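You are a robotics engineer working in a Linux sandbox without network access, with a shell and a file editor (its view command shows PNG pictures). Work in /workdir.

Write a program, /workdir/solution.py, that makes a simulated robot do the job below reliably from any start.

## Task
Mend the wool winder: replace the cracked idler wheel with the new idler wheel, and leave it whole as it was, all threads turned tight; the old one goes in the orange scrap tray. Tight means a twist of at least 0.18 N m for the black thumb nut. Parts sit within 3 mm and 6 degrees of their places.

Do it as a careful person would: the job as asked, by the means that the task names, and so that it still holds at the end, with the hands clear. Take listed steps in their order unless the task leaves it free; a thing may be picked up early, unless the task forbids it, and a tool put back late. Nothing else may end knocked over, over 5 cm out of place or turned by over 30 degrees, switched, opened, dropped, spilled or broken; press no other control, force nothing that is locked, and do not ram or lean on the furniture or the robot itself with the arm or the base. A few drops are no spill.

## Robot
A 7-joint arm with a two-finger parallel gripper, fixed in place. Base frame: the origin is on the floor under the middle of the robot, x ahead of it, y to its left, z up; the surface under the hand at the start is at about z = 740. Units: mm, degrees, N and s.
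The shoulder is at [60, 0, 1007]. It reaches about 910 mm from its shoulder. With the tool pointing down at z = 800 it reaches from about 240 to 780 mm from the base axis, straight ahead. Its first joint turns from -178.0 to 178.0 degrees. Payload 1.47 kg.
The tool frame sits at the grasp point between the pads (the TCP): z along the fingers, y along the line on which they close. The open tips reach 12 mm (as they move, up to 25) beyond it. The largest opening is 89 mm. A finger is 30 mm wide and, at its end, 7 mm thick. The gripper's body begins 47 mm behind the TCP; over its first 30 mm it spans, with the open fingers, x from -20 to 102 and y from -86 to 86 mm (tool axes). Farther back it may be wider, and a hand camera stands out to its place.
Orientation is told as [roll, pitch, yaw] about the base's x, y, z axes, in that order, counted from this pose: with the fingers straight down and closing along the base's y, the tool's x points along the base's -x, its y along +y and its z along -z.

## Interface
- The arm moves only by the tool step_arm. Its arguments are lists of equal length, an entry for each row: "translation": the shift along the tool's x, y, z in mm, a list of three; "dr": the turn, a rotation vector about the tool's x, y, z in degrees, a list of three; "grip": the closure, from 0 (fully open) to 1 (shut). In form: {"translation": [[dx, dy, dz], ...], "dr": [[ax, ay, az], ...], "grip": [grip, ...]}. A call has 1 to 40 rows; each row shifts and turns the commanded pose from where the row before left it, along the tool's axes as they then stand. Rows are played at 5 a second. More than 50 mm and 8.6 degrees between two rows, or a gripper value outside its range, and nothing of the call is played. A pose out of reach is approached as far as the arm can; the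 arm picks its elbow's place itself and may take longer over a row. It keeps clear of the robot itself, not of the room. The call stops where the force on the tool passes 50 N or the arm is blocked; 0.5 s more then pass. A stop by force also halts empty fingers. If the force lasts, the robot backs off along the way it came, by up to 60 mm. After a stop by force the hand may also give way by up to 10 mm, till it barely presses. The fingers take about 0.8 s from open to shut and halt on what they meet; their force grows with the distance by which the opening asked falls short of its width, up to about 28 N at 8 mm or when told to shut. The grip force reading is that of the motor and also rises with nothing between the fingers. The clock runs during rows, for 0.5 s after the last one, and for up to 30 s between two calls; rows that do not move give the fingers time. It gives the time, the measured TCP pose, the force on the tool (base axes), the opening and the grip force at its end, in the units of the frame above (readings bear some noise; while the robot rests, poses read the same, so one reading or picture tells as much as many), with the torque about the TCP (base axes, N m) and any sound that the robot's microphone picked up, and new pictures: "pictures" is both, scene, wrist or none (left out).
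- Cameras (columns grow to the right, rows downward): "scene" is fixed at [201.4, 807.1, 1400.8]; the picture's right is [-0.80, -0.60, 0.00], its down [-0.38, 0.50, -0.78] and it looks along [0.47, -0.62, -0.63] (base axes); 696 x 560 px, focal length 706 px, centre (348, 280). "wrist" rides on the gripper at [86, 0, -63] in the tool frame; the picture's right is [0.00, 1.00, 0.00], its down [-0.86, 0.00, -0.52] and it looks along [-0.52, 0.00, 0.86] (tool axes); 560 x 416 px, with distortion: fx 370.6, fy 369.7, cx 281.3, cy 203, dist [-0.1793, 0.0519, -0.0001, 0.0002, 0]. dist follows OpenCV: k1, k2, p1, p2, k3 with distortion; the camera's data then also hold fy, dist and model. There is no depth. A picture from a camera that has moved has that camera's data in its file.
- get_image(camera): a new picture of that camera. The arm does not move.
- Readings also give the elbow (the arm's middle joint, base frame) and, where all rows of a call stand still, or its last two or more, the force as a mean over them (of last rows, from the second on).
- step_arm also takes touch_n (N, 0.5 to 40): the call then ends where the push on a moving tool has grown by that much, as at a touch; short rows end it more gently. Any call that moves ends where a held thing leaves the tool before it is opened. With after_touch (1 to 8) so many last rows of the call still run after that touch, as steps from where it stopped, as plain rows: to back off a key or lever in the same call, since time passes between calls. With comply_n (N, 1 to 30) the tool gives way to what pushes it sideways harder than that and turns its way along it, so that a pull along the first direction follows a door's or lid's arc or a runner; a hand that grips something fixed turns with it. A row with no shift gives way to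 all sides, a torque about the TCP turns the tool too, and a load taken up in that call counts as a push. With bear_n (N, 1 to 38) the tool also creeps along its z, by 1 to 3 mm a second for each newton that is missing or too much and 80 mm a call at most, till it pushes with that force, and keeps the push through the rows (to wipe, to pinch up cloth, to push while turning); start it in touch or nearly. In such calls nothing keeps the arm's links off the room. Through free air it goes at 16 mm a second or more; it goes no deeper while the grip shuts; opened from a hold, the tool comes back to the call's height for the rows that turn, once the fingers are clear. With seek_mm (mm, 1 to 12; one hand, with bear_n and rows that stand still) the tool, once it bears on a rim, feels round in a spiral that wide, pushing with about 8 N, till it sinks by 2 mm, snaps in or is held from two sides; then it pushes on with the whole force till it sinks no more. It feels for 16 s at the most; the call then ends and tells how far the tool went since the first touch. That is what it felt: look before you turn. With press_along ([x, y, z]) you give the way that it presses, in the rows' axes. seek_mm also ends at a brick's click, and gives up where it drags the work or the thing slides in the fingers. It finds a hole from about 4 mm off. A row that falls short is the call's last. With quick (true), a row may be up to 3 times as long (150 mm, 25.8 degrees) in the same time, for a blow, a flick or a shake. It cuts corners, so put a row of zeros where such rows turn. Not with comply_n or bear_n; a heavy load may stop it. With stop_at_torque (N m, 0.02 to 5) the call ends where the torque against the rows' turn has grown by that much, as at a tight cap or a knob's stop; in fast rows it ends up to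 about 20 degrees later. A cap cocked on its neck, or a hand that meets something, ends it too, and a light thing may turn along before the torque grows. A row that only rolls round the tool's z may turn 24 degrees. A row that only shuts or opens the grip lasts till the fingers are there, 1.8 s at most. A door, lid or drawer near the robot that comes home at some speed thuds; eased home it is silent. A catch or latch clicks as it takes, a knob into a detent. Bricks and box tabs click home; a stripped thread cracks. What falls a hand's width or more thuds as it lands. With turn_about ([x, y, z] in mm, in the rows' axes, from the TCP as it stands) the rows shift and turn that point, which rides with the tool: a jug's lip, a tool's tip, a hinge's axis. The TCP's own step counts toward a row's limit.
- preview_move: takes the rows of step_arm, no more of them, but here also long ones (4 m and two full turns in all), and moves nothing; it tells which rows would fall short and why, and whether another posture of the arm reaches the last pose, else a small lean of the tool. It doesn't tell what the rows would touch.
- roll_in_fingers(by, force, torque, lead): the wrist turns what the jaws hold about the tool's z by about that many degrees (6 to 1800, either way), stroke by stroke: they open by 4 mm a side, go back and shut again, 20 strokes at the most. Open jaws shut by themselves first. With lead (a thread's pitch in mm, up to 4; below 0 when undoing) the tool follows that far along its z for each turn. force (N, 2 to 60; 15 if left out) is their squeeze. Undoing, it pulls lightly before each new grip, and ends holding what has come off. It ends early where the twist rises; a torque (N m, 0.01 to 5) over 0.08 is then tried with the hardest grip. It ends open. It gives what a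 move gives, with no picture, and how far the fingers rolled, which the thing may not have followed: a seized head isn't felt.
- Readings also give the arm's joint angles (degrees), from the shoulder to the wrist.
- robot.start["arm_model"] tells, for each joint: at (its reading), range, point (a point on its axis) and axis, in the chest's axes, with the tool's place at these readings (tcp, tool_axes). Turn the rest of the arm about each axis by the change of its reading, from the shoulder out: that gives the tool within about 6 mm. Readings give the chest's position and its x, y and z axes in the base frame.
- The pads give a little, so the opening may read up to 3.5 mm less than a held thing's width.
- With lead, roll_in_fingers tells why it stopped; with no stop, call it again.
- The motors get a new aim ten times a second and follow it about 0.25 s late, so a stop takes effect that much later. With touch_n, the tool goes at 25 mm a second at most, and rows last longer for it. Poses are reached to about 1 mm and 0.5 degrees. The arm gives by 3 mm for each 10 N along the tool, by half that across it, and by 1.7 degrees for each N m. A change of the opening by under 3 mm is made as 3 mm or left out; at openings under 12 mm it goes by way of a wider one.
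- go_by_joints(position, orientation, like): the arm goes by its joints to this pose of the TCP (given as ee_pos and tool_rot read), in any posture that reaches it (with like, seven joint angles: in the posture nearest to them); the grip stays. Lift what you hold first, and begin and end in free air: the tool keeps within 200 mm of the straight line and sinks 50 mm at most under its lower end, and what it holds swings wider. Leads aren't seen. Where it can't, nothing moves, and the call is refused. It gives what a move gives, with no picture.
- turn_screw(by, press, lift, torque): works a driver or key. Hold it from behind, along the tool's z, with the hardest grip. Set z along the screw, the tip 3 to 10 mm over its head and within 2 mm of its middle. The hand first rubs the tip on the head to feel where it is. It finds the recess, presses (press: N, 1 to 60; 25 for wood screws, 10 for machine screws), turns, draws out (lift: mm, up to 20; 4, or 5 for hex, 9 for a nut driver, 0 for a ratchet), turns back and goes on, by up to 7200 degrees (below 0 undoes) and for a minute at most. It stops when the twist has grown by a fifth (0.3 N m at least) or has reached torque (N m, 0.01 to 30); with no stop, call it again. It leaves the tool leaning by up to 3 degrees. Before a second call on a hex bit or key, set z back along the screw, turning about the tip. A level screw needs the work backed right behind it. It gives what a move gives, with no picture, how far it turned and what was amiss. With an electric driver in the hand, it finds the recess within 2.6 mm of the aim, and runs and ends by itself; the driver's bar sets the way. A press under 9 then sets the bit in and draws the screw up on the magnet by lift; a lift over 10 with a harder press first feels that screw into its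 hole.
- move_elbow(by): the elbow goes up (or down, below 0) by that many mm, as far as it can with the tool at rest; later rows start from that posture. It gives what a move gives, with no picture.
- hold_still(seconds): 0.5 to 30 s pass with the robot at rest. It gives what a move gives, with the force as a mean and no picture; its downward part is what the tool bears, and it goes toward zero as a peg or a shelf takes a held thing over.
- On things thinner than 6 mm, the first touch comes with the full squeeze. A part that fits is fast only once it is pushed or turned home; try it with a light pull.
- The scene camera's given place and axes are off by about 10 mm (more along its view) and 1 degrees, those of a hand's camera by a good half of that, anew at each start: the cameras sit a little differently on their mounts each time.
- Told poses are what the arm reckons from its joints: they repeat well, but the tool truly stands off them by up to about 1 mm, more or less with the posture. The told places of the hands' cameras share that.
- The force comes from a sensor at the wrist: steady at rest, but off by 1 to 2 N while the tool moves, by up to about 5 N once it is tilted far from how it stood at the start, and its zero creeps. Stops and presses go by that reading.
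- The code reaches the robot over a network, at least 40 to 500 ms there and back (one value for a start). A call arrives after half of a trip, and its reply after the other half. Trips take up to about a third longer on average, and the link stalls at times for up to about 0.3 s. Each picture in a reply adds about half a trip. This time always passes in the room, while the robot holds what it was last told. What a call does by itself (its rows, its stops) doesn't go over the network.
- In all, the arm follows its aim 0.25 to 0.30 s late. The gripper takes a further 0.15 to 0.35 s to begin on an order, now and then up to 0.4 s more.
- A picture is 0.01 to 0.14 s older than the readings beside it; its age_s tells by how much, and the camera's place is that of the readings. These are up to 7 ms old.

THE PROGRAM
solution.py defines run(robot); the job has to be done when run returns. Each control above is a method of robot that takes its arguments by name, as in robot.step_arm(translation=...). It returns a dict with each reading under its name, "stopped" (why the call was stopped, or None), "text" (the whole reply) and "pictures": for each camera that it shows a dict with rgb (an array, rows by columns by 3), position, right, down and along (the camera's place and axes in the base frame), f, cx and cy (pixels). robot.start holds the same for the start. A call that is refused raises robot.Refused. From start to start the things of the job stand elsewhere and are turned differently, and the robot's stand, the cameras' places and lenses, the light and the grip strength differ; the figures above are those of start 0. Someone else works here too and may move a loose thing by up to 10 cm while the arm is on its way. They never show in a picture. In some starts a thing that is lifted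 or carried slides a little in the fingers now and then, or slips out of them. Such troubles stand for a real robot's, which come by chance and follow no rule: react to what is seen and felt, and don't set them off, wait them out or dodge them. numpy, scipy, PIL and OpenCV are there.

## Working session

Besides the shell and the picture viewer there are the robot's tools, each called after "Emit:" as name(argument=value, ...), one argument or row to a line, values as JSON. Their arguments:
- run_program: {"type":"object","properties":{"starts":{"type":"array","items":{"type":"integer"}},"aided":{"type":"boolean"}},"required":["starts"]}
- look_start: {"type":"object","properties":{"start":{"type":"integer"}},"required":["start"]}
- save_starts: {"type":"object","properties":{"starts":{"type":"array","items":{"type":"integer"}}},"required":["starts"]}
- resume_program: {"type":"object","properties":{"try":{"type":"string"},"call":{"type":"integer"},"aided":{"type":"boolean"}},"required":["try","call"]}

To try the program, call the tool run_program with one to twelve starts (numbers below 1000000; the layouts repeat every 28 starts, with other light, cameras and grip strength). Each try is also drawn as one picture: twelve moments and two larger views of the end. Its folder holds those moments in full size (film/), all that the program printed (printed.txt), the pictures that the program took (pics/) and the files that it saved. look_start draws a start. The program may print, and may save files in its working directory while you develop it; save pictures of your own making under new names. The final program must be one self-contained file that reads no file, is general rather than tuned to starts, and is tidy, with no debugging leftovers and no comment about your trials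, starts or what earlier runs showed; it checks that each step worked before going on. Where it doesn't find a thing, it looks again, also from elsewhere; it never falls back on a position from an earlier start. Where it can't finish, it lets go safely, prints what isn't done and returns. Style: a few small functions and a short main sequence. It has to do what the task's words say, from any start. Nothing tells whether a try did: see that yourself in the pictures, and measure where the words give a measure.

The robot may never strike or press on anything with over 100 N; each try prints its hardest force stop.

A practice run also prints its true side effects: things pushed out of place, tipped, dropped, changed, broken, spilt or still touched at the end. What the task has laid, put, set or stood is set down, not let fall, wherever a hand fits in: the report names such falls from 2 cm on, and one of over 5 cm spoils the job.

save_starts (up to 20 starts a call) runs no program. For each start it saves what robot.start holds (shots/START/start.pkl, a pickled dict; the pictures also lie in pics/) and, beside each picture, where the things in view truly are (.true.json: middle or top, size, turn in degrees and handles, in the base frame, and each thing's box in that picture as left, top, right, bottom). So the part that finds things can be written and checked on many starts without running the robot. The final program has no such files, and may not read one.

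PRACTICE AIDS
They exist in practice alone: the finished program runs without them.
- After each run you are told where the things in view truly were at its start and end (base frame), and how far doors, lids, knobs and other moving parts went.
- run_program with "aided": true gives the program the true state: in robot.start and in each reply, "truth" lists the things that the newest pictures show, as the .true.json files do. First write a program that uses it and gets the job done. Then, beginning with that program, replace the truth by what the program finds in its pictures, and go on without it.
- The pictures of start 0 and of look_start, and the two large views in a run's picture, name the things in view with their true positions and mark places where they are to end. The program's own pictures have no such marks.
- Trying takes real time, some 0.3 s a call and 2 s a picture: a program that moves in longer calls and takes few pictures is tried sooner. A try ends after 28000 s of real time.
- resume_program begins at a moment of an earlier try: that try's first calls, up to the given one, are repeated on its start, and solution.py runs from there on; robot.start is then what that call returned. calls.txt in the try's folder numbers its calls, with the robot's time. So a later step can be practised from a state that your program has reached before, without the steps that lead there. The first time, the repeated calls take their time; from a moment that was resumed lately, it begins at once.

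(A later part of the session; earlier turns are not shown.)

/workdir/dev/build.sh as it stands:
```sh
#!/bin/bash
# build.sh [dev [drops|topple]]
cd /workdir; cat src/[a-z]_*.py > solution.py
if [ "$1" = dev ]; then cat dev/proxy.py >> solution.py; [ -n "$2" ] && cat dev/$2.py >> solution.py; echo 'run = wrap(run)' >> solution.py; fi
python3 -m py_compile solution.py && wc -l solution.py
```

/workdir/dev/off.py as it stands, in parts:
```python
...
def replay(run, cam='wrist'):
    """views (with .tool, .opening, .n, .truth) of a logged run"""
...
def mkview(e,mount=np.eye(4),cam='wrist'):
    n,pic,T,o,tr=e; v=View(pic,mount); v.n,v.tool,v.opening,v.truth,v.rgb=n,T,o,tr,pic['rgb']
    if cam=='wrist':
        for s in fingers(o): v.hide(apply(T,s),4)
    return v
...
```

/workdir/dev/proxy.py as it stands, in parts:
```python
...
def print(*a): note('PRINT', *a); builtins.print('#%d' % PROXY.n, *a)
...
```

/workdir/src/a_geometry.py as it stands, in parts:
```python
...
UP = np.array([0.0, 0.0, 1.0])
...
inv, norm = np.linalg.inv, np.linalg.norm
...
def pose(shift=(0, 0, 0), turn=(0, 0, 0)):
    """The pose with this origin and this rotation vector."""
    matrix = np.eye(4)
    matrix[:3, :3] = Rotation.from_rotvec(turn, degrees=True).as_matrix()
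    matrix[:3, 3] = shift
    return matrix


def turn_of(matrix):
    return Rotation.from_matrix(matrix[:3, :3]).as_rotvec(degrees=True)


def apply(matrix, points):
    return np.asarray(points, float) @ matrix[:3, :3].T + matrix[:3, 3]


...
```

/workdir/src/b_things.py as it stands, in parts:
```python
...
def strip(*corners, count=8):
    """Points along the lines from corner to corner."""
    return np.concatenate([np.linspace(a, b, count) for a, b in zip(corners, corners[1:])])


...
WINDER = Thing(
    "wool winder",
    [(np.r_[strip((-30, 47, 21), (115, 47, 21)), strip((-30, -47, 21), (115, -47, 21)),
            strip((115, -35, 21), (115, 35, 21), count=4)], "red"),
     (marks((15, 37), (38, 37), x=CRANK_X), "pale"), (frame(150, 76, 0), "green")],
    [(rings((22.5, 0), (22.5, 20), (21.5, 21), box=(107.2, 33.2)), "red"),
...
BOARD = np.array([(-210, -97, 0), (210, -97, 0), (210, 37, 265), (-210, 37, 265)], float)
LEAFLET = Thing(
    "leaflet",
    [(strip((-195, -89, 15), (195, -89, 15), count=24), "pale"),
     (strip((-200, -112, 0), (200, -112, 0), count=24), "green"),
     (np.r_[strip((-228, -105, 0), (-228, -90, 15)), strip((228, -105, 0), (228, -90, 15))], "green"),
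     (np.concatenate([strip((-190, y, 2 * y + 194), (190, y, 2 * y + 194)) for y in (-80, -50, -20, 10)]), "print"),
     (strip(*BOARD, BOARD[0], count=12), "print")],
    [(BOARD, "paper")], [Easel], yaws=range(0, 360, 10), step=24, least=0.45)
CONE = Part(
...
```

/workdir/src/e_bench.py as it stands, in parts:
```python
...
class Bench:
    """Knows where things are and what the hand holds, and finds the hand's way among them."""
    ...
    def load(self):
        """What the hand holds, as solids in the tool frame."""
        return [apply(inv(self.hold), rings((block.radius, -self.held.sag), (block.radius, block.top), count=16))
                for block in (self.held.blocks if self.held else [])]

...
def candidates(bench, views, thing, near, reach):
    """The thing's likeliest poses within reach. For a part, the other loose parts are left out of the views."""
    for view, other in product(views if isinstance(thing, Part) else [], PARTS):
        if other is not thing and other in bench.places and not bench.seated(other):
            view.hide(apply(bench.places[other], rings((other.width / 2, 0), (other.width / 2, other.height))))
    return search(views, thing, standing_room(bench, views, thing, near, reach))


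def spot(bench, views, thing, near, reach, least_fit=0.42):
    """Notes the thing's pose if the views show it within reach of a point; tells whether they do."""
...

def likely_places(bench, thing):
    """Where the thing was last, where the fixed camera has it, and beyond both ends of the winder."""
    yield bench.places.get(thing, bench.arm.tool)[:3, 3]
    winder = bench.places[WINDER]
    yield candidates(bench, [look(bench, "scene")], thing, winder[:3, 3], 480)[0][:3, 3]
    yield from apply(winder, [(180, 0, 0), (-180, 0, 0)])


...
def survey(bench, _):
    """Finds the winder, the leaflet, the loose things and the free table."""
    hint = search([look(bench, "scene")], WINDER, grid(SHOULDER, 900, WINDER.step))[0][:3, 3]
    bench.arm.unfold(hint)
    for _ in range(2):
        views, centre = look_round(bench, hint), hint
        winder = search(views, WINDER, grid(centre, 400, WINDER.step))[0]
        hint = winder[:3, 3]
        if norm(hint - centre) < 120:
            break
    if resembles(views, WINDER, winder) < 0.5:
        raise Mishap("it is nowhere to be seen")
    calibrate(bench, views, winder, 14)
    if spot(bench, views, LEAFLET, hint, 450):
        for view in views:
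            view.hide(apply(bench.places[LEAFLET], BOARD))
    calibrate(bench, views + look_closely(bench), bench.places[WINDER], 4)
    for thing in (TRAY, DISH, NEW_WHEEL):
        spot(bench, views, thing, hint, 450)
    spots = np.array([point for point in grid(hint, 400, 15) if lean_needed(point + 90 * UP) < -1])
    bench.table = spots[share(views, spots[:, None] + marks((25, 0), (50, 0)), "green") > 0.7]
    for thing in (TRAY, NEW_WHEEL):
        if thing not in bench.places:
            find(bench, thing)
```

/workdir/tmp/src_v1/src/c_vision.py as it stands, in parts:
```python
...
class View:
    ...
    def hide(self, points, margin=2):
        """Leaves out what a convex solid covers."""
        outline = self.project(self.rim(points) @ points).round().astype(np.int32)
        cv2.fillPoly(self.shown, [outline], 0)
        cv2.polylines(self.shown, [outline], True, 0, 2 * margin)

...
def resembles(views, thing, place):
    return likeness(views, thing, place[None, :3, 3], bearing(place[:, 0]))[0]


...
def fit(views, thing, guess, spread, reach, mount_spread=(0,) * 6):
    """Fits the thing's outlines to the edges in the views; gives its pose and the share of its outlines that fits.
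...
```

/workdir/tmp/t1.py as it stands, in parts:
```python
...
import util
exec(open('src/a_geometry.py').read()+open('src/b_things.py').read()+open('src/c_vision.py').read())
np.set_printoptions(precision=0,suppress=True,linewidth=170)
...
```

```bash
cd /workdir && cat src/f_*.py; cat tmp/t28.py; cat tmp/t26.py; cat dev/off.py
```

```text
# ------------------------------------------------------------------ handling parts

PLAY = 18.0           # by how much the fingers open wider than a part
HOOK = 34.0           # from the dish's middle to where the fingertips go in behind its rim
PULL = 42.0           # how far they then pull
NUT_RISE = 6.0        # height of the nut over its seat where its thread begins
TIGHT = 0.18          # N m, the least twist for the nut
FIRM = 0.27           # N m, the twist that is aimed at
LEAN = 35.0           # from which a part falls back on its foot
FLATTEST = 72.0       # lean of the tool at which the wrist still clears the table


def over(part, tool):
    """The tool pose from which the fingers go down round a part."""
    return tool @ pose((0, 0, part.tips - part.height - 10))


def free_grasp(bench, part):
    """The tool's pose for taking a part where it is, and the hold that it gives."""
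    if bench.seated(part):
        return bench.seat(part) @ grasp(part), grasp(part)
    holds = [grasp(part, tilt) for tilt in TILTS]
    holds += [pose((aside, 0, 0)) @ grasp(part) for aside in (-11, 11)]
    return bench.freest(bench.places[part], holds, part.width + PLAY, ignore=(part,))[1:]


def close_on(bench, part, tool):
    """Grips a part, after a last look at it; tells whether it was there."""
    arm, place = bench.arm, bench.places[part]
    arm.open_to(part.width + PLAY)
    bench.travel(over(part, tool))
    seen, fitting = fit([look(bench)], part, place, (5, 5, 0, 0, 0, 0), 4)
    if fitting < 0.2 or norm((seen - place)[:3, 3]) > 5:
        return False
    if arm.slide(tool, step=4, touch_n=5):
        bench.snags.append(tool)
        return False
    arm.open_to(0)
    return abs(arm.opening + 0.5 - part.width) < 3


def pick(bench, part):
    """Takes a part from wherever it is and lifts it clear."""
    arm = bench.arm
    arm.open_to(min(arm.opening, part.width + PLAY))
    if part not in bench.places:
        find(bench, part)
    if TOPPLED.get(part) in bench.places:
        stand_up(bench, TOPPLED[part])
    if not bench.seated(part):
        locate(bench, part, lambda: free_grasp(bench, part)[0] @ pose((0, 0, -65)))
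    on_post = bench.seated(part)
    if on_post:
        locate_winder(bench)
    tool, hold = free_grasp(bench, part)
    gripped = close_on(bench, part, tool)
    del bench.places[part]
    if not gripped:
        raise Mishap("it was not between the fingers")
    if on_post and part is NUT:
        unscrew(arm)
    bench.held, bench.hold = part, hold
    lift = TABLE + part.post + part.sag + 5 + hold[2, 3] - arm.aim[2, 3] if on_post else 15
    bench.check(arm.slide(raised(arm.aim, lift), step=5))


def let_go(bench):
    arm, part = bench.arm, bench.held
    place = arm.tool @ inv(bench.hold)
    bench.places[part], bench.held = pose(place[:3, 3]), None
    arm.open_to(part.width + PLAY - 4)
    bench.check(arm.slide(over(part, arm.aim)))


def set_down(bench, tool):
    """Lowers the held part until it stands, about at this tool pose, and lets go."""
    arm, part = bench.arm, bench.held
    bench.travel(raised(tool, 15 + part.sag))
    touched = arm.slide(raised(tool, -8), step=1.5, touch_n=2.5)
    bench.check(None)
    sag = arm.tool[2, 3] - tool[2, 3]
    if not touched or sag > part.height - part.tips + 3:
        raise Mishap("it does not come to stand where it should")
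    bench.hold = raised(bench.hold, sag)
    let_go(bench)


def park(bench):
    """Sets the held part down on the table, near the winder and with room for taking it again."""
    part, spots = bench.held, bench.table
    room = bench.gaps(spots + 4 * UP) - part.radius
    way = norm(spots - bench.places[WINDER][:3, 3], axis=1) + norm(spots - bench.arm.tool[:3, 3], axis=1)
    efforts = np.where(room > 10, way / 10 + 2 * np.maximum(35 - room, 0), np.inf)
    best, least = None, np.inf
    for index in np.argsort(efforts)[:150]:
        if efforts[index] >= least:
            break
        with suppress(Mishap):
            options = [bench.freest(pose(spots[index]), [hold], part.width + PLAY)
                       for hold in (bench.hold, grasp(part))]
            cost = efforts[index] + sum(option[0] for option in options)
            if cost < least:
                best, least = options[0][1], cost
    if best is None:
        raise Mishap("there is no free spot for it")
    try:
        set_down(bench, best)
    except Mishap:
        bench.table = spots[norm((spots - best[:3, 3])[:, :2], axis=1) > 40]
        raise


def stand_up(bench, lying):
    """Takes a toppled part and parks it so nearly upright that it settles on its foot."""
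    def freest():
        return bench.freest(bench.places[lying], holds, lying.width + PLAY, (lying,), lying.yaws.stop)[1:]

    holds = [pose(lying.axis * UP, (*lean, 0)) @ raised(grasp(lying), -lying.axis)
             for lean in product((0, -15, 15), repeat=2)]
    holds = [hold for hold in holds if apply(hold, hand(lying.width + PLAY))[:, 2].min() > 1]
    try:
        locate(bench, lying, lambda: freest()[0] @ pose((0, 0, -lying.height - 40)))
        tool, hold = freest()
        gripped = close_on(bench, lying, tool)
    finally:
        del bench.places[lying]
    if not gripped:
        raise Mishap("it has toppled and was not between the fingers")
    righting = swing((inv(lying.lie) @ hold)[:3, 2], -UP)
    lean = max(LEAN, norm(righting) - FLATTEST)
    on_its_rim = pose(lying.part.radius * np.sin(np.radians(lean)) * UP, lean * unit(righting))
    bench.held, bench.hold = lying.part, on_its_rim @ inv(lying.lie) @ hold
    recover(bench)


def insert(bench, rise=0):
    """Lowers the held part on its post, to this height over its seat or as far as it readily goes."""
    arm, part = bench.arm, bench.held
    locate_winder(bench)
    goal, depth = raised(bench.seat(part) @ bench.hold, rise), part.post - part.seat[2] - rise
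    bench.travel(raised(goal, depth + part.sag + 10))
    for _ in range(3):
        touched = arm.slide(raised(arm.aim, goal[2, 3] - 8 - arm.aim[2, 3]), step=1.5, touch_n=4)
        bench.check(None)
        if touched and arm.tool[2, 3] - goal[2, 3] > 2:
            arm.follow([arm.aim] * 3, bear_n=7, seek_mm=3)
        if touched and arm.tool[2, 3] - goal[2, 3] < depth - 3:
            return
    raise Mishap("it does not go on its post")


def press(bench, part, forces=()):
    """Presses on a part on its post with the fingertips; gives by how much its top then stands too high."""
    arm, opening = bench.arm, max(16, 0.45 * part.width)
    bench.places[part] = bench.seat(part)
    locate_winder(bench)
    arm.open_to(opening)
    tool = raised(bench.seat(part), part.height + tip_reach(opening)) @ FINGERS_DOWN
    bench.travel(raised(tool, 18))
    arm.slide(raised(tool, -8), step=1.5, touch_n=5)
    for force in forces:
        if 1.2 < arm.tool[2, 3] - tool[2, 3] < 16:
            arm.follow([arm.aim] * 10, bear_n=force)
    proud = arm.tool[2, 3] - tool[2, 3]
    arm.slide(raised(arm.aim, 35))
    return proud


def unscrew(arm):
    for _ in range(6):
        stop = arm.note(arm.robot.roll_in_fingers(by=-720, lead=-1, force=40))
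        if stop and "come off" in stop:
            return arm.open_to(0)
    raise Mishap("it does not come off its thread")


def twist_held(arm):
    """Turns the nut on by small steps, and gives the most twist that it takes."""
    arm.slide(arm.aim @ pose(turn=(0, 0, -30)))
    slack, twist = arm.reading["ft_torque"][2], 0
    arm.open_to(0)
    for _ in range(40):
        if twist < FIRM:
            arm.slide(arm.aim @ pose(turn=(0, 0, 1.2)))
            twist = max(twist, arm.reading["ft_torque"][2] - slack)
    arm.open_to(NUT.width + 14)
    return twist


def tighten(bench):
    """Runs the nut down its thread until it is felt to be tight."""
    arm, start = bench.arm, raised(bench.seat(NUT) @ bench.hold, NUT_RISE)
    bench.places[NUT], bench.held = bench.seat(NUT), None
    arm.open_to(NUT.width + 10)
    bench.check(arm.slide(raised(arm.aim, start[2, 3] - arm.aim[2, 3]), step=2))
    for _ in range(7):
        stop = arm.note(arm.robot.roll_in_fingers(by=720, lead=1, force=25, torque=FIRM))
        if stop and twist_held(arm) > TIGHT + 0.04:
            return bench.check(arm.slide(over(NUT, arm.aim)))
    raise Mishap("it does not come tight")


# ------------------------------------------------------------------ the job

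def gauge(bench, part):
    """Feels on a part that is still in its place how far the told heights are off."""
    proud = press(bench, part)
    if abs(proud) > 6:
        raise Mishap("its top is not where it should be")
    bench.arm.droop += proud
    bench.arm.note(bench.arm.reading)


def draw_near(bench, part):
    """Pulls the dish a little nearer by its rim, if the leaflet would keep the arm from the part in it."""
    def reaching(short, tilt=33):
        middle = bench.places[DISH][:3, 3]
        return pose(middle, bearing(SHOULDER - middle) * UP) @ pose((short, 0, 0)) @ grasp(part, tilt)

    arm = bench.arm
    if DISH not in bench.places or norm((bench.places[part] - bench.places[DISH])[:2, 3]) > 30:
        return
    enough = min(bench.headroom([reaching(HOOK), reaching(HOOK + PULL)]).min(), 6)
    if bench.headroom([reaching(0, tilt) for tilt in TILTS]).max() > enough:
        return
    arm.open_to(part.width - 6)
    locate(bench, DISH, lambda: raised(reaching(50), 70))
    hook = reaching(HOOK)
    bench.travel(raised(hook, 25))
    arm.slide(raised(hook, -4), step=1.5, touch_n=3)
    arm.slide(pose((reaching(HOOK + PULL) - hook)[:3, 3]) @ arm.aim, step=3, touch_n=10)
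    viewpoint = raised(arm.aim, 70)
    for thing in (DISH, part):
        locate(bench, thing, lambda: viewpoint)
    if norm((reaching(HOOK) - hook)[:3, 3]) < 6:
        raise Mishap("its dish has not come along")


def take_off(bench, part):
    if bench.seated(part) or part not in bench.places:
        pick(bench, part)
        park(bench)


def scrap(bench, part):
    """Lays a part in the tray."""
    def in_tray():
        return bench.freest(raised(bench.places[TRAY], 4), [bench.hold], part.width + PLAY)[1]

    pick(bench, part)
    locate(bench, TRAY, lambda: raised(in_tray(), 70))
    set_down(bench, in_tray())
    viewpoint = raised(bench.arm.aim, 70)
    locate(bench, TRAY, lambda: viewpoint)
    spot(bench, [look(bench)], part, bench.places[TRAY][:3, 3], 150)
    if TRAY.blocks[0].beside(apply(inv(bench.places[TRAY]), bench.places[part][:3, 3])) > -part.radius:
        raise Mishap("it does not lie in the tray")


def put_on(bench, part):
    """Fits a part to the winder. One that could only be taken askew is first laid down and taken anew."""
    for _ in range(3):
        pick(bench, part)
        if np.allclose(bench.hold, grasp(part)):
            break
        park(bench)
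    else:
        raise Mishap("it can only be taken askew")
    if part is NUT:
        insert(bench, NUT_RISE)
        tighten(bench)
    else:
        insert(bench)
        let_go(bench)
    proud = press(bench, part, forces=(15, 35))
    if abs(proud) > 2.5:
        del bench.places[part]
        raise Mishap(f"its top stands {proud:.1f} mm off its height")


def recover(bench):
    """Frees the hand after a mishap; what it still holds is parked."""
    arm = bench.arm
    if not bench.held:
        arm.open_to(arm.opening + 14)
    bench.check(arm.slide(raised(arm.aim, np.clip(940 - arm.aim[2, 3], 0, 55)), step=5))
    if bench.held:
        park(bench)


def withdraw(bench):
    """Sets down what is still held, and lifts the hand clear."""
    arm = bench.arm
    with suppress(Mishap, arm.robot.Refused):
        recover(bench)
    with suppress(Mishap, arm.robot.Refused):
        if bench.held:
            arm.slide(raised(arm.aim, TABLE - arm.aim[2, 3]), step=2, touch_n=3)
            let_go(bench)
        arm.cruise(arm.place(), arm.place()[5])


def attempt(bench, step, thing):
    """Tries a step several times; tells whether it has worked."""
    for tries in range(7):
        try:
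            if tries:
                recover(bench)
            if tries > 1 and step is not survey:
                find(bench, WINDER)
            step(bench, thing)
            return True
        except (Mishap, bench.arm.robot.Refused) as mishap:
            print(f"{thing.name}: {mishap}")
    return False


STEPS = [(survey, WINDER), (gauge, CONE), (draw_near, NEW_WHEEL),
         (take_off, CONE), (take_off, NUT), (take_off, GUARD), (scrap, OLD_WHEEL),
         (put_on, NEW_WHEEL), (put_on, GUARD), (put_on, NUT), (put_on, CONE)]


def run(robot):
    bench, to_do = Bench(Arm(robot)), list(STEPS)
    while to_do and attempt(bench, *to_do[0]):
        to_do.pop(0)
    withdraw(bench)
    for step, thing in to_do:
        print(f"Not done: {step.__name__.replace('_', ' ')} the {thing.name}")
exec(open('/workdir/dev/off.py').read())
import os
LS={14:(471,152,136),19:(427,173,136),15:(378,217,136),18:(284,-307,45),23:(420,-10,90),11:(337,298,91),20:(406,117,90),22:(416,70,90),21:(862,323,-97),24:(883,136,-89),25:(869,191,-89),27:(856,385,-89)}
class A: pass
sides=np.r_[strip((-245,-82,30),(-245,3,200)),strip((245,-82,30),(245,3,200))]
NEW=replace(LEAFLET,marks=LEAFLET.marks[:4]+[(sides,"no print")])
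def like(V,th,P,prior):
    s=[]
    for pts,c in th.marks:
        m,n=np.sum([v.count(apply(P,pts)[None],c) for v in V],axis=0); s.append((m+.05)/(n+prior))
    return float(np.prod(s)**(1/len(s)))
seen=set()
for d in sorted(glob.glob('/workdir/runs/0[12]*'),key=lambda d:int(d.split('start')[1])%28):
    run=d.split('/')[-1]; s=int(run[9:])
    if s in seen or int(run[:3])<16 or not os.path.exists(d+'/log.pkl') or s%2!=int(sys.argv[1]): continue
    seen.add(s); E={e[0]:e for e in replay(run)[0]}; F=pickle.load(open(d+'/fits.pkl','rb'))
    f=[f for f in F if f[2]=='leaflet'][1]; w=[g for g in F if g[2]=='wool winder'][:2]
    b=Bench(A()); b.places[WINDER]=w[0][4]; V=[mkview(E[i],f[7]) for i in f[1]]
    T=pose((*LS[s%28][:2],740),LS[s%28][2]*UP) if s%28 in LS else f[4]
    C=candidates(b,V,NEW,w[0][3][:3,3],450); far=[c for c in C if norm((c-T)[:3,3])>50]
    P,ft=fit(V,NEW,C[0],(10,10,0,0,0,6),14); P2,ft2=fit(V,NEW,P,(10,10,0,0,0,6),14)
    e=lambda P: np.r_[(inv(T)@P)[:2,3],turn_of(inv(T)@P)[2]].round().astype(int)
    print(s,s%28,e(C[0]),e(P),e(P2),'%.2f'%ft,*['| %.2f %.2f'%(like(V,NEW,P,p),max(like(V,NEW,c,p) for c in far)) for p in (.2,1)])
exec(open('/workdir/dev/off.py').read()); exec(open('/workdir/src/f_job.py').read())
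import os
class A:
    opening=40
    def place(s): return np.zeros(6)
for d in sorted(glob.glob('/workdir/runs/02[139]*'),key=lambda d:int(d.split('start')[1])%28):
    run=d.split('/')[-1]; E={e[0]:e for e in replay(run)[0]}; F=pickle.load(open(d+'/fits.pkl','rb'))
    f=[f for f in F if f[2]=='leaflet'][0]; w=[g for g in F if g[2]=='wool winder'][:2]
    b=Bench(A()); b.places[WINDER]=w[1][4]; b.places.update({p:b.seat(p) for p in (OLD_WHEEL,GUARD,NUT,CONE)})
    V=[mkview(E[i],f[7]) for i in f[1]]
    c=[(round(g[5],2),round(float(resembles(V,LEAFLET,g[4])),2),round(norm((g[4]-f[4])[:3,3]))) for g in F if g[2]=='leaflet']
    hint=w[0][3][:3,3]; spot(b,V,LEAFLET,hint,450)
    for v in V: v.hide(apply(b.places[LEAFLET],BOARD)); v.mount=w[1][7]
    r=[spot(b,V,t,hint,450) and b.places[t][:3,3].round().astype(int).tolist() for t in (TRAY,DISH,NEW_WHEEL)]
    h=''
    if r[1]:
        m=b.places[DISH][:3,3]; R=lambda s,t=33: pose(m,bearing(SHOULDER-m)*UP)@pose((s,0,0))@grasp(NEW_WHEEL,t)
        h='%.0f %.0f'%(b.headroom([R(0,t) for t in TILTS]).max(),b.headroom([R(34),R(76)]).min())
    print(run[9:],int(run[9:])%28,'leaf',*map(float,max(c[:2])[:2]),'other',*map(float,max(c[2:],key=lambda x:x[0]*(x[2]>30))),r[1:],h)
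import sys,time,pickle,glob; sys.path.insert(0,'/workdir/dev')
for f in sorted(glob.glob('/workdir/src/[a-e]_*.py')): exec(compile(open(f).read(),f,'exec'))
np.set_printoptions(precision=1,suppress=True,linewidth=200)
def replay(run, cam='wrist'):
    """views (with .tool, .opening, .n, .truth) of a logged run"""
    log=pickle.load(open(f'/workdir/runs/{run}/log.pkl','rb')); out=[]; truth={}
    for n,e in enumerate(log):
        r=e[-1]
        for t in r.get('truth',[]) or []: truth[t['name']]=t
        if 'ee_pos' in r:
            T=pose(r['ee_pos']); T[:3,:3]=Rotation.from_euler('xyz',r['tool_rot'],degrees=True).as_matrix(); T=T@FINGERS_DOWN; o=r['opening']
        if cam in r.get('pictures',{}) and n:
            out.append((n,r['pictures'][cam],T,o,dict(truth)))
    return out,truth
def mkview(e,mount=np.eye(4),cam='wrist'):
    n,pic,T,o,tr=e; v=View(pic,mount); v.n,v.tool,v.opening,v.truth,v.rgb=n,T,o,tr,pic['rgb']
    if cam=='wrist':
        for s in fingers(o): v.hide(apply(T,s),4)
    return v
def draw(v,things,k=1):
    im=cv2.resize((v.rgb[:,:,::-1]*(0.6+0.4*v.shown[...,None])).astype(np.uint8),None,fx=k,fy=k,interpolation=cv2.INTER_CUBIC)
    for th,P in things:
        for pts,_ in th.outlines:
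            Q=apply(P,pts); cv2.polylines(im,[(v.project(v.rim(Q)@Q)*k*8+(k-1)*4).round().astype(np.int32)],True,(255,0,255),1,cv2.LINE_AA,3)
    cv2.putText(im,str(v.n),(4,16),0,.6,(0,0,255),2)
    return im
def sheet(ims,cols,scale=1,out='/workdir/tmp/a.png'):
    ims=[cv2.resize(i,None,fx=scale,fy=scale,interpolation=cv2.INTER_AREA) for i in ims]
    H=max(i.shape[0] for i in ims); W=max(i.shape[1] for i in ims)
    ims=[np.pad(i,((0,H-i.shape[0]),(0,W-i.shape[1]),(0,0))) for i in ims]
    while len(ims)%cols: ims.append(ims[0]*0)
    cv2.imwrite(out,np.vstack([np.hstack(ims[i:i+cols]) for i in range(0,len(ims),cols)]))
def err(P,t):
    c=t.get('centre',t.get('top')); return np.r_[P[:2,3]-c[:2],wrapped(bearing(P[:,0])-t['yaw'])]
THINGS={t.name:t for t in (WINDER,TRAY,DISH,LEAFLET,CONE,NUT,GUARD,OLD_WHEEL,NEW_WHEEL)}
def fitsheet(run,pred=lambda f:True,cols=6,scale=.56,lo=0,hi=1e9):
    E={e[0]:e for e in replay(run)[0]}; ims=[]
    for f in pickle.load(open(f'/workdir/runs/{run}/fits.pkl','rb')):
        n,vs,name,guess,P,sh,spread,mount=f
        if len(vs)==1 and pred(f) and lo<=n<=hi and vs[0] in E:
            im=draw(mkview(E[vs[0]],mount),[(THINGS[name],P)]); cv2.putText(im,'%s %.2f'%(name[-12:],sh),(60,16),0,.6,(0,0,255),2); ims.append(im)
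    sheet(ims,cols,scale); return len(ims)
```

```bash
cd /workdir && python3 - <<'E'
import re
p='src/b_things.py'; s=open(p).read()
s=s.replace('''     (strip(*BOARD, BOARD[0], count=12), "print")],''','''     (np.r_[strip((-245, -82, 30), (-245, 3, 200)), strip((245, -82, 30), (245, 3, 200))], "no print")],''')
open(p,'w').write(s)
p='src/e_bench.py'; s=open(p).read()
s=s.replace('''    if spot(bench, views, LEAFLET, hint, 450):
        for view in views:
            view.hide(apply(bench.places[LEAFLET], BOARD))
''','''    spot_leaflet(bench, views, hint)
''')
s=s.replace('''def likely_places(bench, thing):''','''def spot_leaflet(bench, views, near):
    """Notes the leaflet's pose if the views show it, and leaves its pictures out of them."""
    place = candidates(bench, views, LEAFLET, near, 450)[0]
    for _ in range(2):
        place, fitting = fit(views, LEAFLET, place, (10, 10, 0, 0, 0, 6), 14)
    if fitting > 0.3 and resembles(views, LEAFLET, place) > LEAFLET.least:
        bench.places[LEAFLET] = place
        for view in views:
            view.hide(apply(place, BOARD))


def likely_places(bench, thing):''')
open(p,'w').write(s)
E
cat > tmp/t29.py <<'E'
exec(open('/workdir/dev/off.py').read())
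import os
LS={14:(471,152,136),19:(427,173,136),15:(378,217,136),18:(284,-307,45),23:(420,-10,90),11:(337,298,91),20:(406,117,90),22:(416,70,90),21:(862,323,-97),24:(883,136,-89),25:(869,191,-89),27:(856,385,-89)}
class A: pass
seen=set()
for d in sorted(glob.glob('/workdir/runs/0[12]*'),key=lambda d:int(d.split('start')[1])%28):
    run=d.split('/')[-1]; s=int(run[9:])
    if s in seen or int(run[:3])<16 or not os.path.exists(d+'/log.pkl') or s%2!=int(sys.argv[1]): continue
    seen.add(s); E={e[0]:e for e in replay(run)[0]}; F=pickle.load(open(d+'/fits.pkl','rb'))
    f=[f for f in F if f[2]=='leaflet'][1]; w=[g for g in F if g[2]=='wool winder'][:2]
    b=Bench(A()); b.places[WINDER]=w[0][4]; V=[mkview(E[i],f[7]) for i in f[1]]
    T=pose((*LS[s%28][:2],740),LS[s%28][2]*UP) if s%28 in LS else f[4]
    P=candidates(b,V,LEAFLET,w[0][3][:3,3],450)[0]
    for _ in range(2): P,ft=fit(V,LEAFLET,P,(10,10,0,0,0,6),14)
    e=lambda P: np.r_[(inv(T)@P)[:2,3],turn_of(inv(T)@P)[2]].round().astype(int)
    print(s,s%28,*e(P),'%.2f %.2f'%(ft,resembles(V,LEAFLET,P)),end=' | ')
E
(OMP_NUM_THREADS=1 python3 tmp/t29.py 0 > tmp/o0.txt & OMP_NUM_THREADS=1 python3 tmp/t29.py 1 > tmp/o1.txt; wait); cat tmp/o0.txt; echo; cat tmp/o1.txt
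```

```text
84 0 0 0 0 0.78 0.84 | 56 0 0 0 0 0.65 0.85 | 142 2 0 0 0 0.77 0.84 | 86 2 0 0 0 0.77 0.82 | 88 4 0 0 0 0.72 0.84 | 90 6 0 0 0 0.73 0.82 | 62 6 0 0 0 0.77 0.83 | 146 6 0 0 0 0.78 0.82 | 64 8 0 0 0 0.62 0.85 | 66 10 0 0 0 0.74 0.85 | 150 10 0 0 0 0.61 0.87 | 68 12 0 0 0 0.90 0.85 | 152 12 0 0 0 0.77 0.87 | 238 14 0 2 0 0.64 0.87 | 70 14 0 3 0 0.68 0.85 | 98 14 1 2 0 0.58 0.87 | 182 14 1 1 -1 0.59 0.87 | 156 16 0 0 0 0.67 0.85 | 72 16 0 0 0 0.73 0.85 | 186 18 -2 4 0 0.71 0.86 | 102 18 -2 1 0 0.78 0.82 | 46 18 1 3 0 0.66 0.85 | 74 18 0 3 -1 0.74 0.85 | 76 20 -1 3 0 0.64 0.83 | 188 20 -3 1 0 0.65 0.85 | 106 22 -2 1 1 0.65 0.86 | 190 22 -1 2 0 0.71 0.86 | 78 22 1 2 0 0.60 0.84 | 192 24 1 2 0 0.83 0.85 | 80 24 0 2 -1 0.85 0.83 | 82 26 0 0 0 0.72 0.86 | 
141 1 0 0 0 0.80 0.87 | 143 3 0 0 0 0.74 0.87 | 87 3 0 0 0 0.71 0.84 | 61 5 0 0 0 0.75 0.85 | 145 5 0 0 0 0.72 0.86 | 89 5 0 0 0 0.75 0.86 | 91 7 0 0 0 0.68 0.88 | 147 7 0 0 0 0.87 0.86 | 63 7 0 0 0 0.80 0.83 | 149 9 0 0 0 0.70 0.85 | 65 9 0 0 0 0.71 0.85 | 95 11 0 3 0 0.70 0.82 | 179 11 1 2 0 0.88 0.81 | 67 11 2 2 -1 0.85 0.81 | 153 13 0 0 0 0.64 0.85 | 69 13 0 0 0 0.68 0.85 | 71 15 1 4 -1 0.74 0.85 | 183 15 -1 2 0 0.71 0.85 | 99 15 0 3 0 0.71 0.84 | 157 17 0 0 0 0.65 0.86 | 187 19 0 2 0 0.69 0.79 | 243 19 -2 3 0 0.71 0.82 | 103 19 0 2 -1 0.72 0.85 | 47 19 -2 0 0 0.79 0.83 | 215 19 1 3 0 0.63 0.85 | 189 21 2 2 0 0.82 0.85 | 191 23 0 2 0 0.68 0.82 | 79 23 -3 2 0 0.72 0.87 | 193 25 0 4 -1 0.86 0.82 | 53 25 0 4 0 0.74 0.85 | 195 27 0 3 -1 0.61 0.85 | 
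```

```bash
cd /workdir && cat dev/proxy.py dev/topple.py dev/drops.py dev/show.py dev/stat.py; df -h /workdir | tail -1; du -sh runs
```

```text
# ---- development wrapper
import pickle, time, traceback
np.set_printoptions(precision=1, suppress=True, linewidth=200)
import builtins
LOG = open('log.txt', 'w')
def note(*a): builtins.print(*a, file=LOG, flush=True)
def print(*a): note('PRINT', *a); builtins.print('#%d' % PROXY.n, *a)
def _truth(thing, P):
    name = {'wool winder': 'wool winder base', 'leaflet': 'winder leaflet', 'spares dish': 'white spares dish', 'orange scrap tray': 'orange scrap tray inside'}.get(thing.name, thing.name)
    t = PROXY.truth.get(name)
    if not t: return ''
    c = t.get('centre', t.get('top'))
    return 'err %s z %.1f tilt %.1f/%s' % (np.r_[P[:2, 3] - c[:2], wrapped(bearing(P[:, 0]) - t['yaw']) * (len(thing.yaws) > 1 or thing.name == 'wool winder')], P[2, 3] - t.get('foot_top_z', [740])[0], norm(swing(UP, P[:3, 2])), t.get('tilt'))
_fit, _search = fit, search
FITS = []
def fit(views, thing, guess, spread, *a, **k):
    P, f = _fit(views, thing, guess, spread, *a, **k); d = inv(guess) @ P
    FITS.append((PROXY.n, [v.n for v in views], thing.name, guess, P, f, spread, views[0].mount))
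    note('      fit', thing.name, len(views), '%.2f' % f, P[:3, 3], 'moved', d[:3, 3], turn_of(d), _truth(thing, P), *(('mount', views[0].mount[:3, 3], turn_of(views[0].mount).round(2).tolist()) if len(a) > 1 else ()))
    return P, f
def search(views, thing, *a, **k):
    r = _search(views, thing, *a, **k); P = r[0]; f = resembles(views, thing, P)
    note('      search', thing.name, len(views), '%.2f' % f, P[:3, 3], _truth(thing, P))
    return r
_attempt = attempt
def attempt(bench, step, thing):
    note('STEP', step.__name__, thing.name); return _attempt(bench, step, thing)
_spot = spot
def spot(bench, views, thing, *a, **k):
    r = _spot(bench, views, thing, *a, **k)
    P = bench.places.get(thing)
    note('      SPOT', thing.name, r, *(('like %.2f' % likeness(views, thing, P[None, :3, 3], bearing(P[:, 0]))[0], _truth(thing, P)) if r else ())); return r
_init = View.__init__
def _new(s, *a, **k): _init(s, *a, **k); s.n = PROXY.n - 1
View.__init__ = _new
class Proxy:
    def __init__(s, robot):
        s.robot, s.start, s.Refused, s.n, s.log, s.truth = robot, robot.start, robot.Refused, 0, [], {}
        s.take('start', {}, robot.start)
    def take(s, name, kw, r):
        for t in r.get('truth', []) or []:
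            if isinstance(t, dict):
                old = s.truth.get(t['name']); s.truth[t['name']] = t
                if old and 'centre' in t and (norm(np.subtract(old['centre'], t['centre'])) > 2.5 or abs(old.get('tilt', 0) - t.get('tilt', 0)) > 2):
                    note('      TRUTH moved', t['name'], old['centre'], '->', t['centre'], 'tilt', t.get('tilt'))
        s.log.append((name, kw, r))
        if 'ee_pos' in r:
            o = {k: v for k, v in kw.items() if k not in ('translation', 'dr', 'grip')}
            extra = [l for l in r['text'].split('\n') if not l.startswith(('chest', 'joint', 'elbow', 'truth', 't:', 'ee_pos', 'tool_rot', 'ft_', 'opening', 'gripper_force'))]
            note(' ', s.n, name, len(kw.get('grip', [])), o or '', 't', r['t'], 'p', r['ee_pos'], 'r', r['tool_rot'], 'F', r['ft_force'], 'Tz', r['ft_torque'][2], 'o', r['opening'], 'J7', r['joint angles'][6], 'el', round(r['elbow'][2]), ';'.join(extra)[:330])
        else:
            note(' ', s.n, name, kw)
        s.n += 1
    def __getattr__(s, name):
        def call(**kw):
            r = getattr(s.robot, name)(**kw); s.take(name, kw, r); return r
        return call
def wrap(job):
    def run(robot):
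        global PROXY
        PROXY = Proxy(robot); t0 = time.time()
        try: job(PROXY)
        except Exception: print(traceback.format_exc())
        finally:
            pickle.dump(PROXY.log, open('log.pkl', 'wb')); pickle.dump(FITS, open('fits.pkl', 'wb')); print('real', time.time() - t0, 'cpu', time.process_time())
    return run

# ---- development: lay cone and nut on their sides when they are first parked
_park = park; LAID = set()
def park(bench):
    part = bench.held
    if part in (CONE, NUT) and part not in LAID:
        LAID.add(part)
        bench.hold = pose((part.radius + (0 if part is CONE else 12)) * UP, (0, 70, 0)) @ bench.hold
        keep = set_down
        def drop(bench, tool):
            bench.travel(raised(tool, 25)); bench.arm.slide(raised(tool, -8), step=1.5, touch_n=2.5); let_go(bench)
        globals()['set_down'] = drop
        try: _park(bench)
        finally: globals()['set_down'] = keep
        del bench.places[part]
        raise Mishap('LAID')
    _park(bench)
del STEPS[4:]

# ---- development: let go of the load at random on the way
_travel, _follow = Bench.travel, Arm.follow
RNG = np.random.default_rng(); DROPPED = {}
def travel_(bench, goal):
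    arm = bench.arm
    key = (bench.held.name, STEP_NOW[0]) if bench.held else None
    far = norm((goal - arm.tool)[:2, 3]) > 80
    if key and far and key not in DROPPED:
        DROPPED[key] = True
        if RNG.random() < 0.5:
            def follow_(self, poses, *a, **k):
                Arm.follow = _follow
                _follow(self, poses[:RNG.integers(1, len(poses) + 1)] , *a, **k)
                note('INJECT', key, 'foot at', (self.tool @ inv(bench.hold))[:3, 3])
                self.open_to(bench.held.width + 10); self.open_to(0)
                t = PROXY.truth.get(bench.held.name); note('LANDED', key, t and (t['centre'], t['tilt']))
                return 'the held thing left the tool'
            Arm.follow = follow_
    try: _travel(bench, goal)
    finally: Arm.follow = _follow
Bench.travel = travel_
STEP_NOW = [None]; _attempt2 = attempt
def attempt(bench, step, thing):
    STEP_NOW[0] = step.__name__; return _attempt2(bench, step, thing)
import sys,re
run,lo,hi=sys.argv[1],int(sys.argv[2]),int(sys.argv[3]); brief=len(sys.argv)>4
n=0
for l in open(f'/workdir/runs/{run}/log.txt'):
    m=re.match(r'\s+(\d+) (\w+)',l)
    if m: n=int(m[1])
    if not lo<=n<=hi: continue
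    if brief and m and ('get_image' in l or (m[2] in('step_arm','move_elbow') and '{' not in l.replace("{'by'","") and 'stop' not in l)): continue
    if brief and 'TRUTH' in l and sys.argv[4]!='t': continue
    l=re.sub(r'mean force: \[.*?\]','',l); l=re.sub(r' J7 \S+ el \d+','',l) if brief else l
    l=l.replace('step_arm','s').replace(', ',' ').replace('get_image {\'camera\': ','img ').replace("'",'')
    l=re.sub(r'stopped in row (\d+): the force on the tool changed.*',r'touch@\1',l); l=re.sub(r' moved \[.*?\] \[.*?\]','',l) if brief and 'winder' in l else l
    print(re.sub(r' +',' ',l).rstrip()[:260])
import sys,re,pickle,glob,numpy as np
np.set_printoptions(precision=1,suppress=True,linewidth=200)
# per run: nut twist, presses, seeks, things moved by others, slides
for d in sorted(glob.glob(f'/workdir/runs/{sys.argv[1]}_*'),key=lambda d:int(d.split('start')[1])):
    log=pickle.load(open(d+'/log.pkl','rb')); out=[]; tw=[]; pr=[]; sk=[]; rolls=[]
    for n,(name,kw,r) in enumerate(log):
        if name=='roll_in_fingers': rolls.append(int(float(re.search(r'fingers rolled: (\S+)',r['text'])[1])))
        if name=='step_arm' and len(kw['dr'])==2 and abs(kw['dr'][0][2]-1.2)<1e-3: tw.append(r['ft_torque'][2])
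        if (kw.get('touch_n')==5 or kw.get('bear_n',0)>10) and 14<r['opening']<27.2 and kw['grip'][0]<1: pr.append(round(r['ee_pos'][2]-25.2,1))
        if 'seek_mm' in kw: sk.append((n,round(log[n-1][2]['ee_pos'][2]),round(r['ee_pos'][2])))
        if 'leant' in r.get('text','') or 'thud' in r.get('text','') or 'crack' in r.get('text','').split('truth')[0].replace('cracked',''): out.append((n,re.findall(r'[^\n]*(?:leant|thud|sound)[^\n]*',r['text'])))
    print(d.split('/')[-1],'rolls',sum(x for x in rolls if x<0),sum(x for x in rolls if x>0),'twist',tw,'tops',pr,'seeks',sk,out[:3])
/dev/vda        252G  5.3G   76G   7% /
3.7G	runs
```

```bash
cd /workdir && sed -i 's/yaws=range(0, 360, 10), step=24, least=0.45)/yaws=range(0, 360, 10), step=24)/' src/b_things.py && sed -i 's/if fitting > 0.3 and resembles(views, LEAFLET/if fitting > 0.35 and resembles(views, LEAFLET/' src/e_bench.py && dev/build.sh dev
```

```text
1281 solution.py
```

Emit:
run_program(
  starts=[187,238,271,266,299,294],
)

```text
start 187: the program ran to its end; ended at 935 s after 307 calls; force stops 0; side effects: none; picture: runs/030_start187/film.png
truly, at the start (base frame, mm): wool winder base middle [573.0, 328.0, 791.0], turned 120.0 degrees; crank wheel middle [610.0, 264.0, 784.0], turned 120.0 degrees; cone spindle middle [549.0, 370.0, 795.0], turned 120.0 degrees; new idler wheel middle [856.0, 240.0, 751.0], turned 117.0 degrees; wheel guard middle [573.0, 328.0, 782.0], turned 120.0 degrees; blue winding cone middle [549.0, 370.0, 850.0], turned 120.0 degrees; black thumb nut middle [573.0, 328.0, 793.0], turned 120.0 degrees; cracked idler wheel middle [573.0, 328.0, 770.0], turned 120.0 degrees; orange scrap tray inside top [415.0, 514.0, 744.0], turned 134.0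 degrees; winder leaflet middle [427.0, 173.0, 873.0], turned 136.0 degrees
truly, at the end (base frame, mm): wool winder base middle [573.0, 328.0, 791.0], turned 120.0 degrees; crank wheel middle [610.0, 264.0, 784.0], turned 120.0 degrees; cone spindle middle [549.0, 370.0, 795.0], turned 122.0 degrees; new idler wheel middle [573.0, 328.0, 770.0], turned 35.0 degrees; wheel guard middle [573.0, 328.0, 782.0], turned 120.0 degrees; blue winding cone middle [549.0, 370.0, 850.0], turned 122.0 degrees; black thumb nut middle [573.0, 328.0, 793.0], turned 111.0 degrees; cracked idler wheel middle [415.0, 514.0, 751.0], turned -136.0 degrees; orange scrap tray inside top [415.0, 514.0, 744.0], turned 134.0 degrees; winder leaflet middle [427.0, 173.0, 873.0], turned 136.0 degrees; orange scrap tray middle [415.0, 514.0, 755.0], turned 134.0 degrees
#308 real 1556.268743276596 cpu 42.032599311

start 238: the program ran to its end; ended at 837 s after 280 calls; force stops 0; side effects: none; picture: runs/030_start238/film.png
truly, at the start (base frame, mm): wool winder base middle [608.0, 290.0, 791.0], turned 142.0 degrees; crank wheel middle [667.0, 245.0, 784.0], turned 142.0 degrees; cone spindle middle [570.0, 320.0, 795.0], turned 142.0 degrees; new idler wheel middle [817.0, 158.0, 751.0], turned 105.0 degrees; wheel guard middle [608.0, 290.0, 782.0], turned 142.0 degrees; blue winding cone middle [570.0, 320.0, 850.0], turned 142.0 degrees; black thumb nut middle [608.0, 290.0, 793.0], turned 142.0 degrees; cracked idler wheel middle [608.0, 290.0, 770.0], turned 142.0 degrees; orange scrap tray inside top [417.0, 562.0, 744.0], turned 133.0 degrees; winder leaflet middle [471.0, 152.0, 873.0], turned 136.0 degrees
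truly, at the end (base frame, mm): wool winder base middle [608.0, 290.0, 791.0], turned 142.0 degrees; crank wheel middle [667.0, 245.0, 784.0], turned 142.0 degrees; cone spindle middle [570.0, 320.0, 795.0], turned 142.0 degrees; new idler wheel middle [608.0, 290.0, 770.0], turned 97.0 degrees; wheel guard middle [608.0, 290.0, 782.0], turned 157.0 degrees; blue winding cone middle [570.0, 320.0, 850.0], turned 127.0 degrees; black thumb nut middle [608.0, 290.0, 793.0], turned 91.0 degrees; cracked idler wheel middle [416.0, 562.0, 751.0], turned -137.0 degrees; orange scrap tray inside top [418.0, 562.0, 744.0], turned 133.0 degrees; winder leaflet middle [471.0, 152.0, 873.0], turned 136.0 degrees; orange scrap tray middle [418.0, 562.0, 755.0], turned 133.0 degrees; white spares dish middle [817.0, 157.0, 744.0], turned 105.0 degrees
#281 real 1417.4916529655457 cpu 21.146564868

start 271: the program ran to its end; ended at 908 s after 303 calls; force stops 0; side effects: none; picture: runs/030_start271/film.png
truly, at the start (base frame, mm): wool winder base middle [573.0, 328.0, 791.0], turned 120.0 degrees; crank wheel middle [610.0, 264.0, 784.0], turned 120.0 degrees; cone spindle middle [549.0, 370.0, 795.0], turned 120.0 degrees; new idler wheel middle [856.0, 240.0, 751.0], turned 117.0 degrees; wheel guard middle [573.0, 328.0, 782.0], turned 120.0 degrees; blue winding cone middle [549.0, 370.0, 850.0], turned 120.0 degrees; black thumb nut middle [573.0, 328.0, 793.0], turned 120.0 degrees; cracked idler wheel middle [573.0, 328.0, 770.0], turned 120.0 degrees; orange scrap tray inside top [415.0, 514.0, 744.0], turned 134.0 degrees; winder leaflet middle [427.0, 173.0, 873.0], turned 136.0 degrees; orange scrap tray middle [415.0, 514.0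, 755.0], turned 134.0 degrees
truly, at the end (base frame, mm): wool winder base middle [573.0, 328.0, 791.0], turned 120.0 degrees; crank wheel middle [610.0, 264.0, 784.0], turned 120.0 degrees; cone spindle middle [549.0, 370.0, 795.0], turned 122.0 degrees; new idler wheel middle [572.0, 328.0, 770.0], turned 40.0 degrees; wheel guard middle [572.0, 328.0, 782.0], turned 110.0 degrees; blue winding cone middle [549.0, 369.0, 850.0], turned 121.0 degrees; black thumb nut middle [573.0, 328.0, 793.0], turned -70.0 degrees; cracked idler wheel middle [415.0, 514.0, 751.0], turned -136.0 degrees; orange scrap tray inside top [415.0, 514.0, 744.0], turned 134.0 degrees; winder leaflet middle [427.0, 173.0, 873.0], turned 136.0 degrees; orange scrap tray middle [415.0, 514.0, 755.0], turned 134.0 degrees
#304 real 1539.029084444046 cpu 42.159501651

start 266: the program ran to its end; ended at 954 s after 278 calls; force stops 0; side effects: none; picture: runs/030_start266/film.png
truly, at the start (base frame, mm): wool winder base middle [608.0, 290.0, 791.0], turned 142.0 degrees; crank wheel middle [667.0, 245.0, 784.0], turned 142.0 degrees; cone spindle middle [570.0, 320.0, 795.0], turned 142.0 degrees; new idler wheel middle [817.0, 158.0, 751.0], turned 105.0 degrees; wheel guard middle [608.0, 290.0, 782.0], turned 142.0 degrees; blue winding cone middle [570.0, 320.0, 850.0], turned 142.0 degrees; black thumb nut middle [608.0, 290.0, 793.0], turned 142.0 degrees; cracked idler wheel middle [608.0, 290.0, 770.0], turned 142.0 degrees; orange scrap tray inside top [417.0, 562.0, 744.0], turned 133.0 degrees; winder leaflet middle [471.0, 152.0, 873.0], turned 136.0 degrees
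truly, at the end (base frame, mm): wool winder base middle [608.0, 290.0, 791.0], turned 142.0 degrees; crank wheel middle [667.0, 245.0, 784.0], turned 142.0 degrees; cone spindle middle [570.0, 320.0, 795.0], turned 142.0 degrees; new idler wheel middle [608.0, 291.0, 770.0], turned 21.0 degrees; wheel guard middle [609.0, 290.0, 782.0], turned 142.0 degrees; blue winding cone middle [570.0, 320.0, 850.0], turned 126.0 degrees; black thumb nut middle [608.0, 290.0, 793.0], turned -5.0 degrees; cracked idler wheel middle [419.0, 563.0, 751.0], turned -138.0 degrees; orange scrap tray inside top [418.0, 562.0, 744.0], turned 133.0 degrees; winder leaflet middle [471.0, 152.0, 873.0], turned 136.0 degrees; orange scrap tray middle [418.0, 562.0, 755.0], turned 133.0 degrees; white spares dish middle [817.0, 158.0, 744.0], turned 105.0 degrees
#279 real 1649.5055260658264 cpu 23.181879418

start 299: the program ran to its end; ended at 979 s after 304 calls; force stops 0; side effects: none; picture: runs/030_start299/film.png
truly, at the start (base frame, mm): wool winder base middle [573.0, 328.0, 791.0], turned 120.0 degrees; crank wheel middle [610.0, 264.0, 784.0], turned 120.0 degrees; cone spindle middle [549.0, 370.0, 795.0], turned 120.0 degrees; new idler wheel middle [856.0, 240.0, 751.0], turned 117.0 degrees; wheel guard middle [573.0, 328.0, 782.0], turned 120.0 degrees; blue winding cone middle [549.0, 370.0, 850.0], turned 120.0 degrees; black thumb nut middle [573.0, 328.0, 793.0], turned 120.0 degrees; cracked idler wheel middle [573.0, 328.0, 770.0], turned 120.0 degrees; orange scrap tray inside top [415.0, 514.0, 744.0], turned 134.0 degrees; winder leaflet middle [427.0, 173.0, 873.0], turned 136.0 degrees
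truly, at the end (base frame, mm): wool winder base middle [573.0, 328.0, 791.0], turned 120.0 degrees; crank wheel middle [610.0, 264.0, 784.0], turned 120.0 degrees; cone spindle middle [549.0, 371.0, 795.0], turned 123.0 degrees; new idler wheel middle [573.0, 328.0, 770.0], turned 40.0 degrees; wheel guard middle [573.0, 329.0, 782.0], turned 117.0 degrees; blue winding cone middle [549.0, 371.0, 850.0], turned 119.0 degrees; black thumb nut middle [573.0, 328.0, 793.0], turned -75.0 degrees; cracked idler wheel middle [414.0, 513.0, 751.0], turned -136.0 degrees; orange scrap tray inside top [415.0, 514.0, 744.0], turned 134.0 degrees; winder leaflet middle [427.0, 173.0, 873.0], turned 136.0 degrees; orange scrap tray middle [415.0, 514.0, 755.0], turned 134.0 degrees
#305 real 1688.1155889034271 cpu 40.665441487

start 294: the program ran to its end; ended at 916 s after 284 calls; force stops 0; side effects: none; picture: runs/030_start294/film.png
truly, at the start (base frame, mm): wool winder base middle [608.0, 290.0, 791.0], turned 142.0 degrees; crank wheel middle [667.0, 245.0, 784.0], turned 142.0 degrees; cone spindle middle [570.0, 320.0, 795.0], turned 142.0 degrees; new idler wheel middle [817.0, 158.0, 751.0], turned 105.0 degrees; wheel guard middle [608.0, 290.0, 782.0], turned 142.0 degrees; blue winding cone middle [570.0, 320.0, 850.0], turned 142.0 degrees; black thumb nut middle [608.0, 290.0, 793.0], turned 142.0 degrees; cracked idler wheel middle [608.0, 290.0, 770.0], turned 142.0 degrees; orange scrap tray inside top [417.0, 562.0, 744.0], turned 133.0 degrees
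truly, at the end (base frame, mm): wool winder base middle [608.0, 290.0, 791.0], turned 142.0 degrees; crank wheel middle [667.0, 245.0, 784.0], turned 142.0 degrees; cone spindle middle [570.0, 320.0, 795.0], turned 144.0 degrees; new idler wheel middle [609.0, 290.0, 770.0], turned 53.0 degrees; wheel guard middle [609.0, 290.0, 782.0], turned 142.0 degrees; blue winding cone middle [570.0, 321.0, 850.0], turned 127.0 degrees; black thumb nut middle [608.0, 290.0, 793.0], turned 121.0 degrees; cracked idler wheel middle [417.0, 562.0, 751.0], turned -137.0 degrees; orange scrap tray inside top [417.0, 562.0, 744.0], turned 133.0 degrees; winder leaflet middle [471.0, 152.0, 873.0], turned 136.0 degrees; orange scrap tray middle [417.0, 562.0, 755.0], turned 133.0 degrees; white spares dish middle [817.0, 157.0, 744.0], turned 105.0 degrees
#285 real 1559.2918756008148 cpu 28.209865591
```

```bash
cd /workdir; grep -c leant runs/030*/log.txt; python3 dev/stat.py 030 | cut -c1-330; python3 - <<'E'
import pickle,glob,numpy as np
for d in sorted(glob.glob('/workdir/runs/030*')):
    log=pickle.load(open(d+'/log.pkl','rb'))
    F=[(round(float(np.linalg.norm(r['ft_force']))),n) for n,(nm,kw,r) in enumerate(log) if 'ft_force' in r]
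    print(d[-12:],sorted(F)[-4:])
E
grep -n "STEP" runs/030_start187/log.txt | head -4
```

```text
runs/030_start187/log.txt:0
runs/030_start238/log.txt:0
runs/030_start266/log.txt:0
runs/030_start271/log.txt:0
runs/030_start294/log.txt:0
runs/030_start299/log.txt:0
030_start187 rolls -2160 2161 twist [0.32] tops [896.4, 778.4, 787.7, 800.9, 896.4] seeks [(291, 872, 868)] []
030_start238 rolls -2160 2161 twist [0.24, 0.36] tops [895.6, 777.6, 786.9, 800.0, 895.7] seeks [(158, 803, 789)] []
030_start266 rolls -2410 2115 twist [0.39] tops [894.6, 776.8, 786.1, 799.2, 894.7] seeks [] []
030_start271 rolls -2160 2171 twist [0.37] tops [895.1, 777.1, 786.6, 799.4, 895.1] seeks [(287, 872, 868)] []
030_start294 rolls -2160 2161 twist [0.11, 0.11, 0.03, 0.03, 0.2, 0.29] tops [894.7, 776.9, 786.1, 799.4, 894.8] seeks [(268, 871, 867)] []
030_start299 rolls -2160 2161 twist [0.48] tops [894.9, 776.9, 786.4, 799.5, 895.0] seeks [(288, 872, 872)] []
030_start187 [(2, 174), (3, 175), (3, 289), (10, 291)]
030_start238 [(1, 279), (1, 280), (2, 58), (2, 59)]
030_start266 [(2, 139), (2, 140), (2, 141), (3, 61)]
030_start271 [(2, 83), (2, 256), (3, 254), (3, 255)]
030_start294 [(2, 59), (3, 180), (3, 181), (4, 266)]
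030_start299 [(2, 210), (2, 256), (2, 257), (6, 288)]
2:STEP survey wool winder
59:STEP gauge blue winding cone
71:STEP draw_near new idler wheel
122:STEP take_off blue winding cone
```

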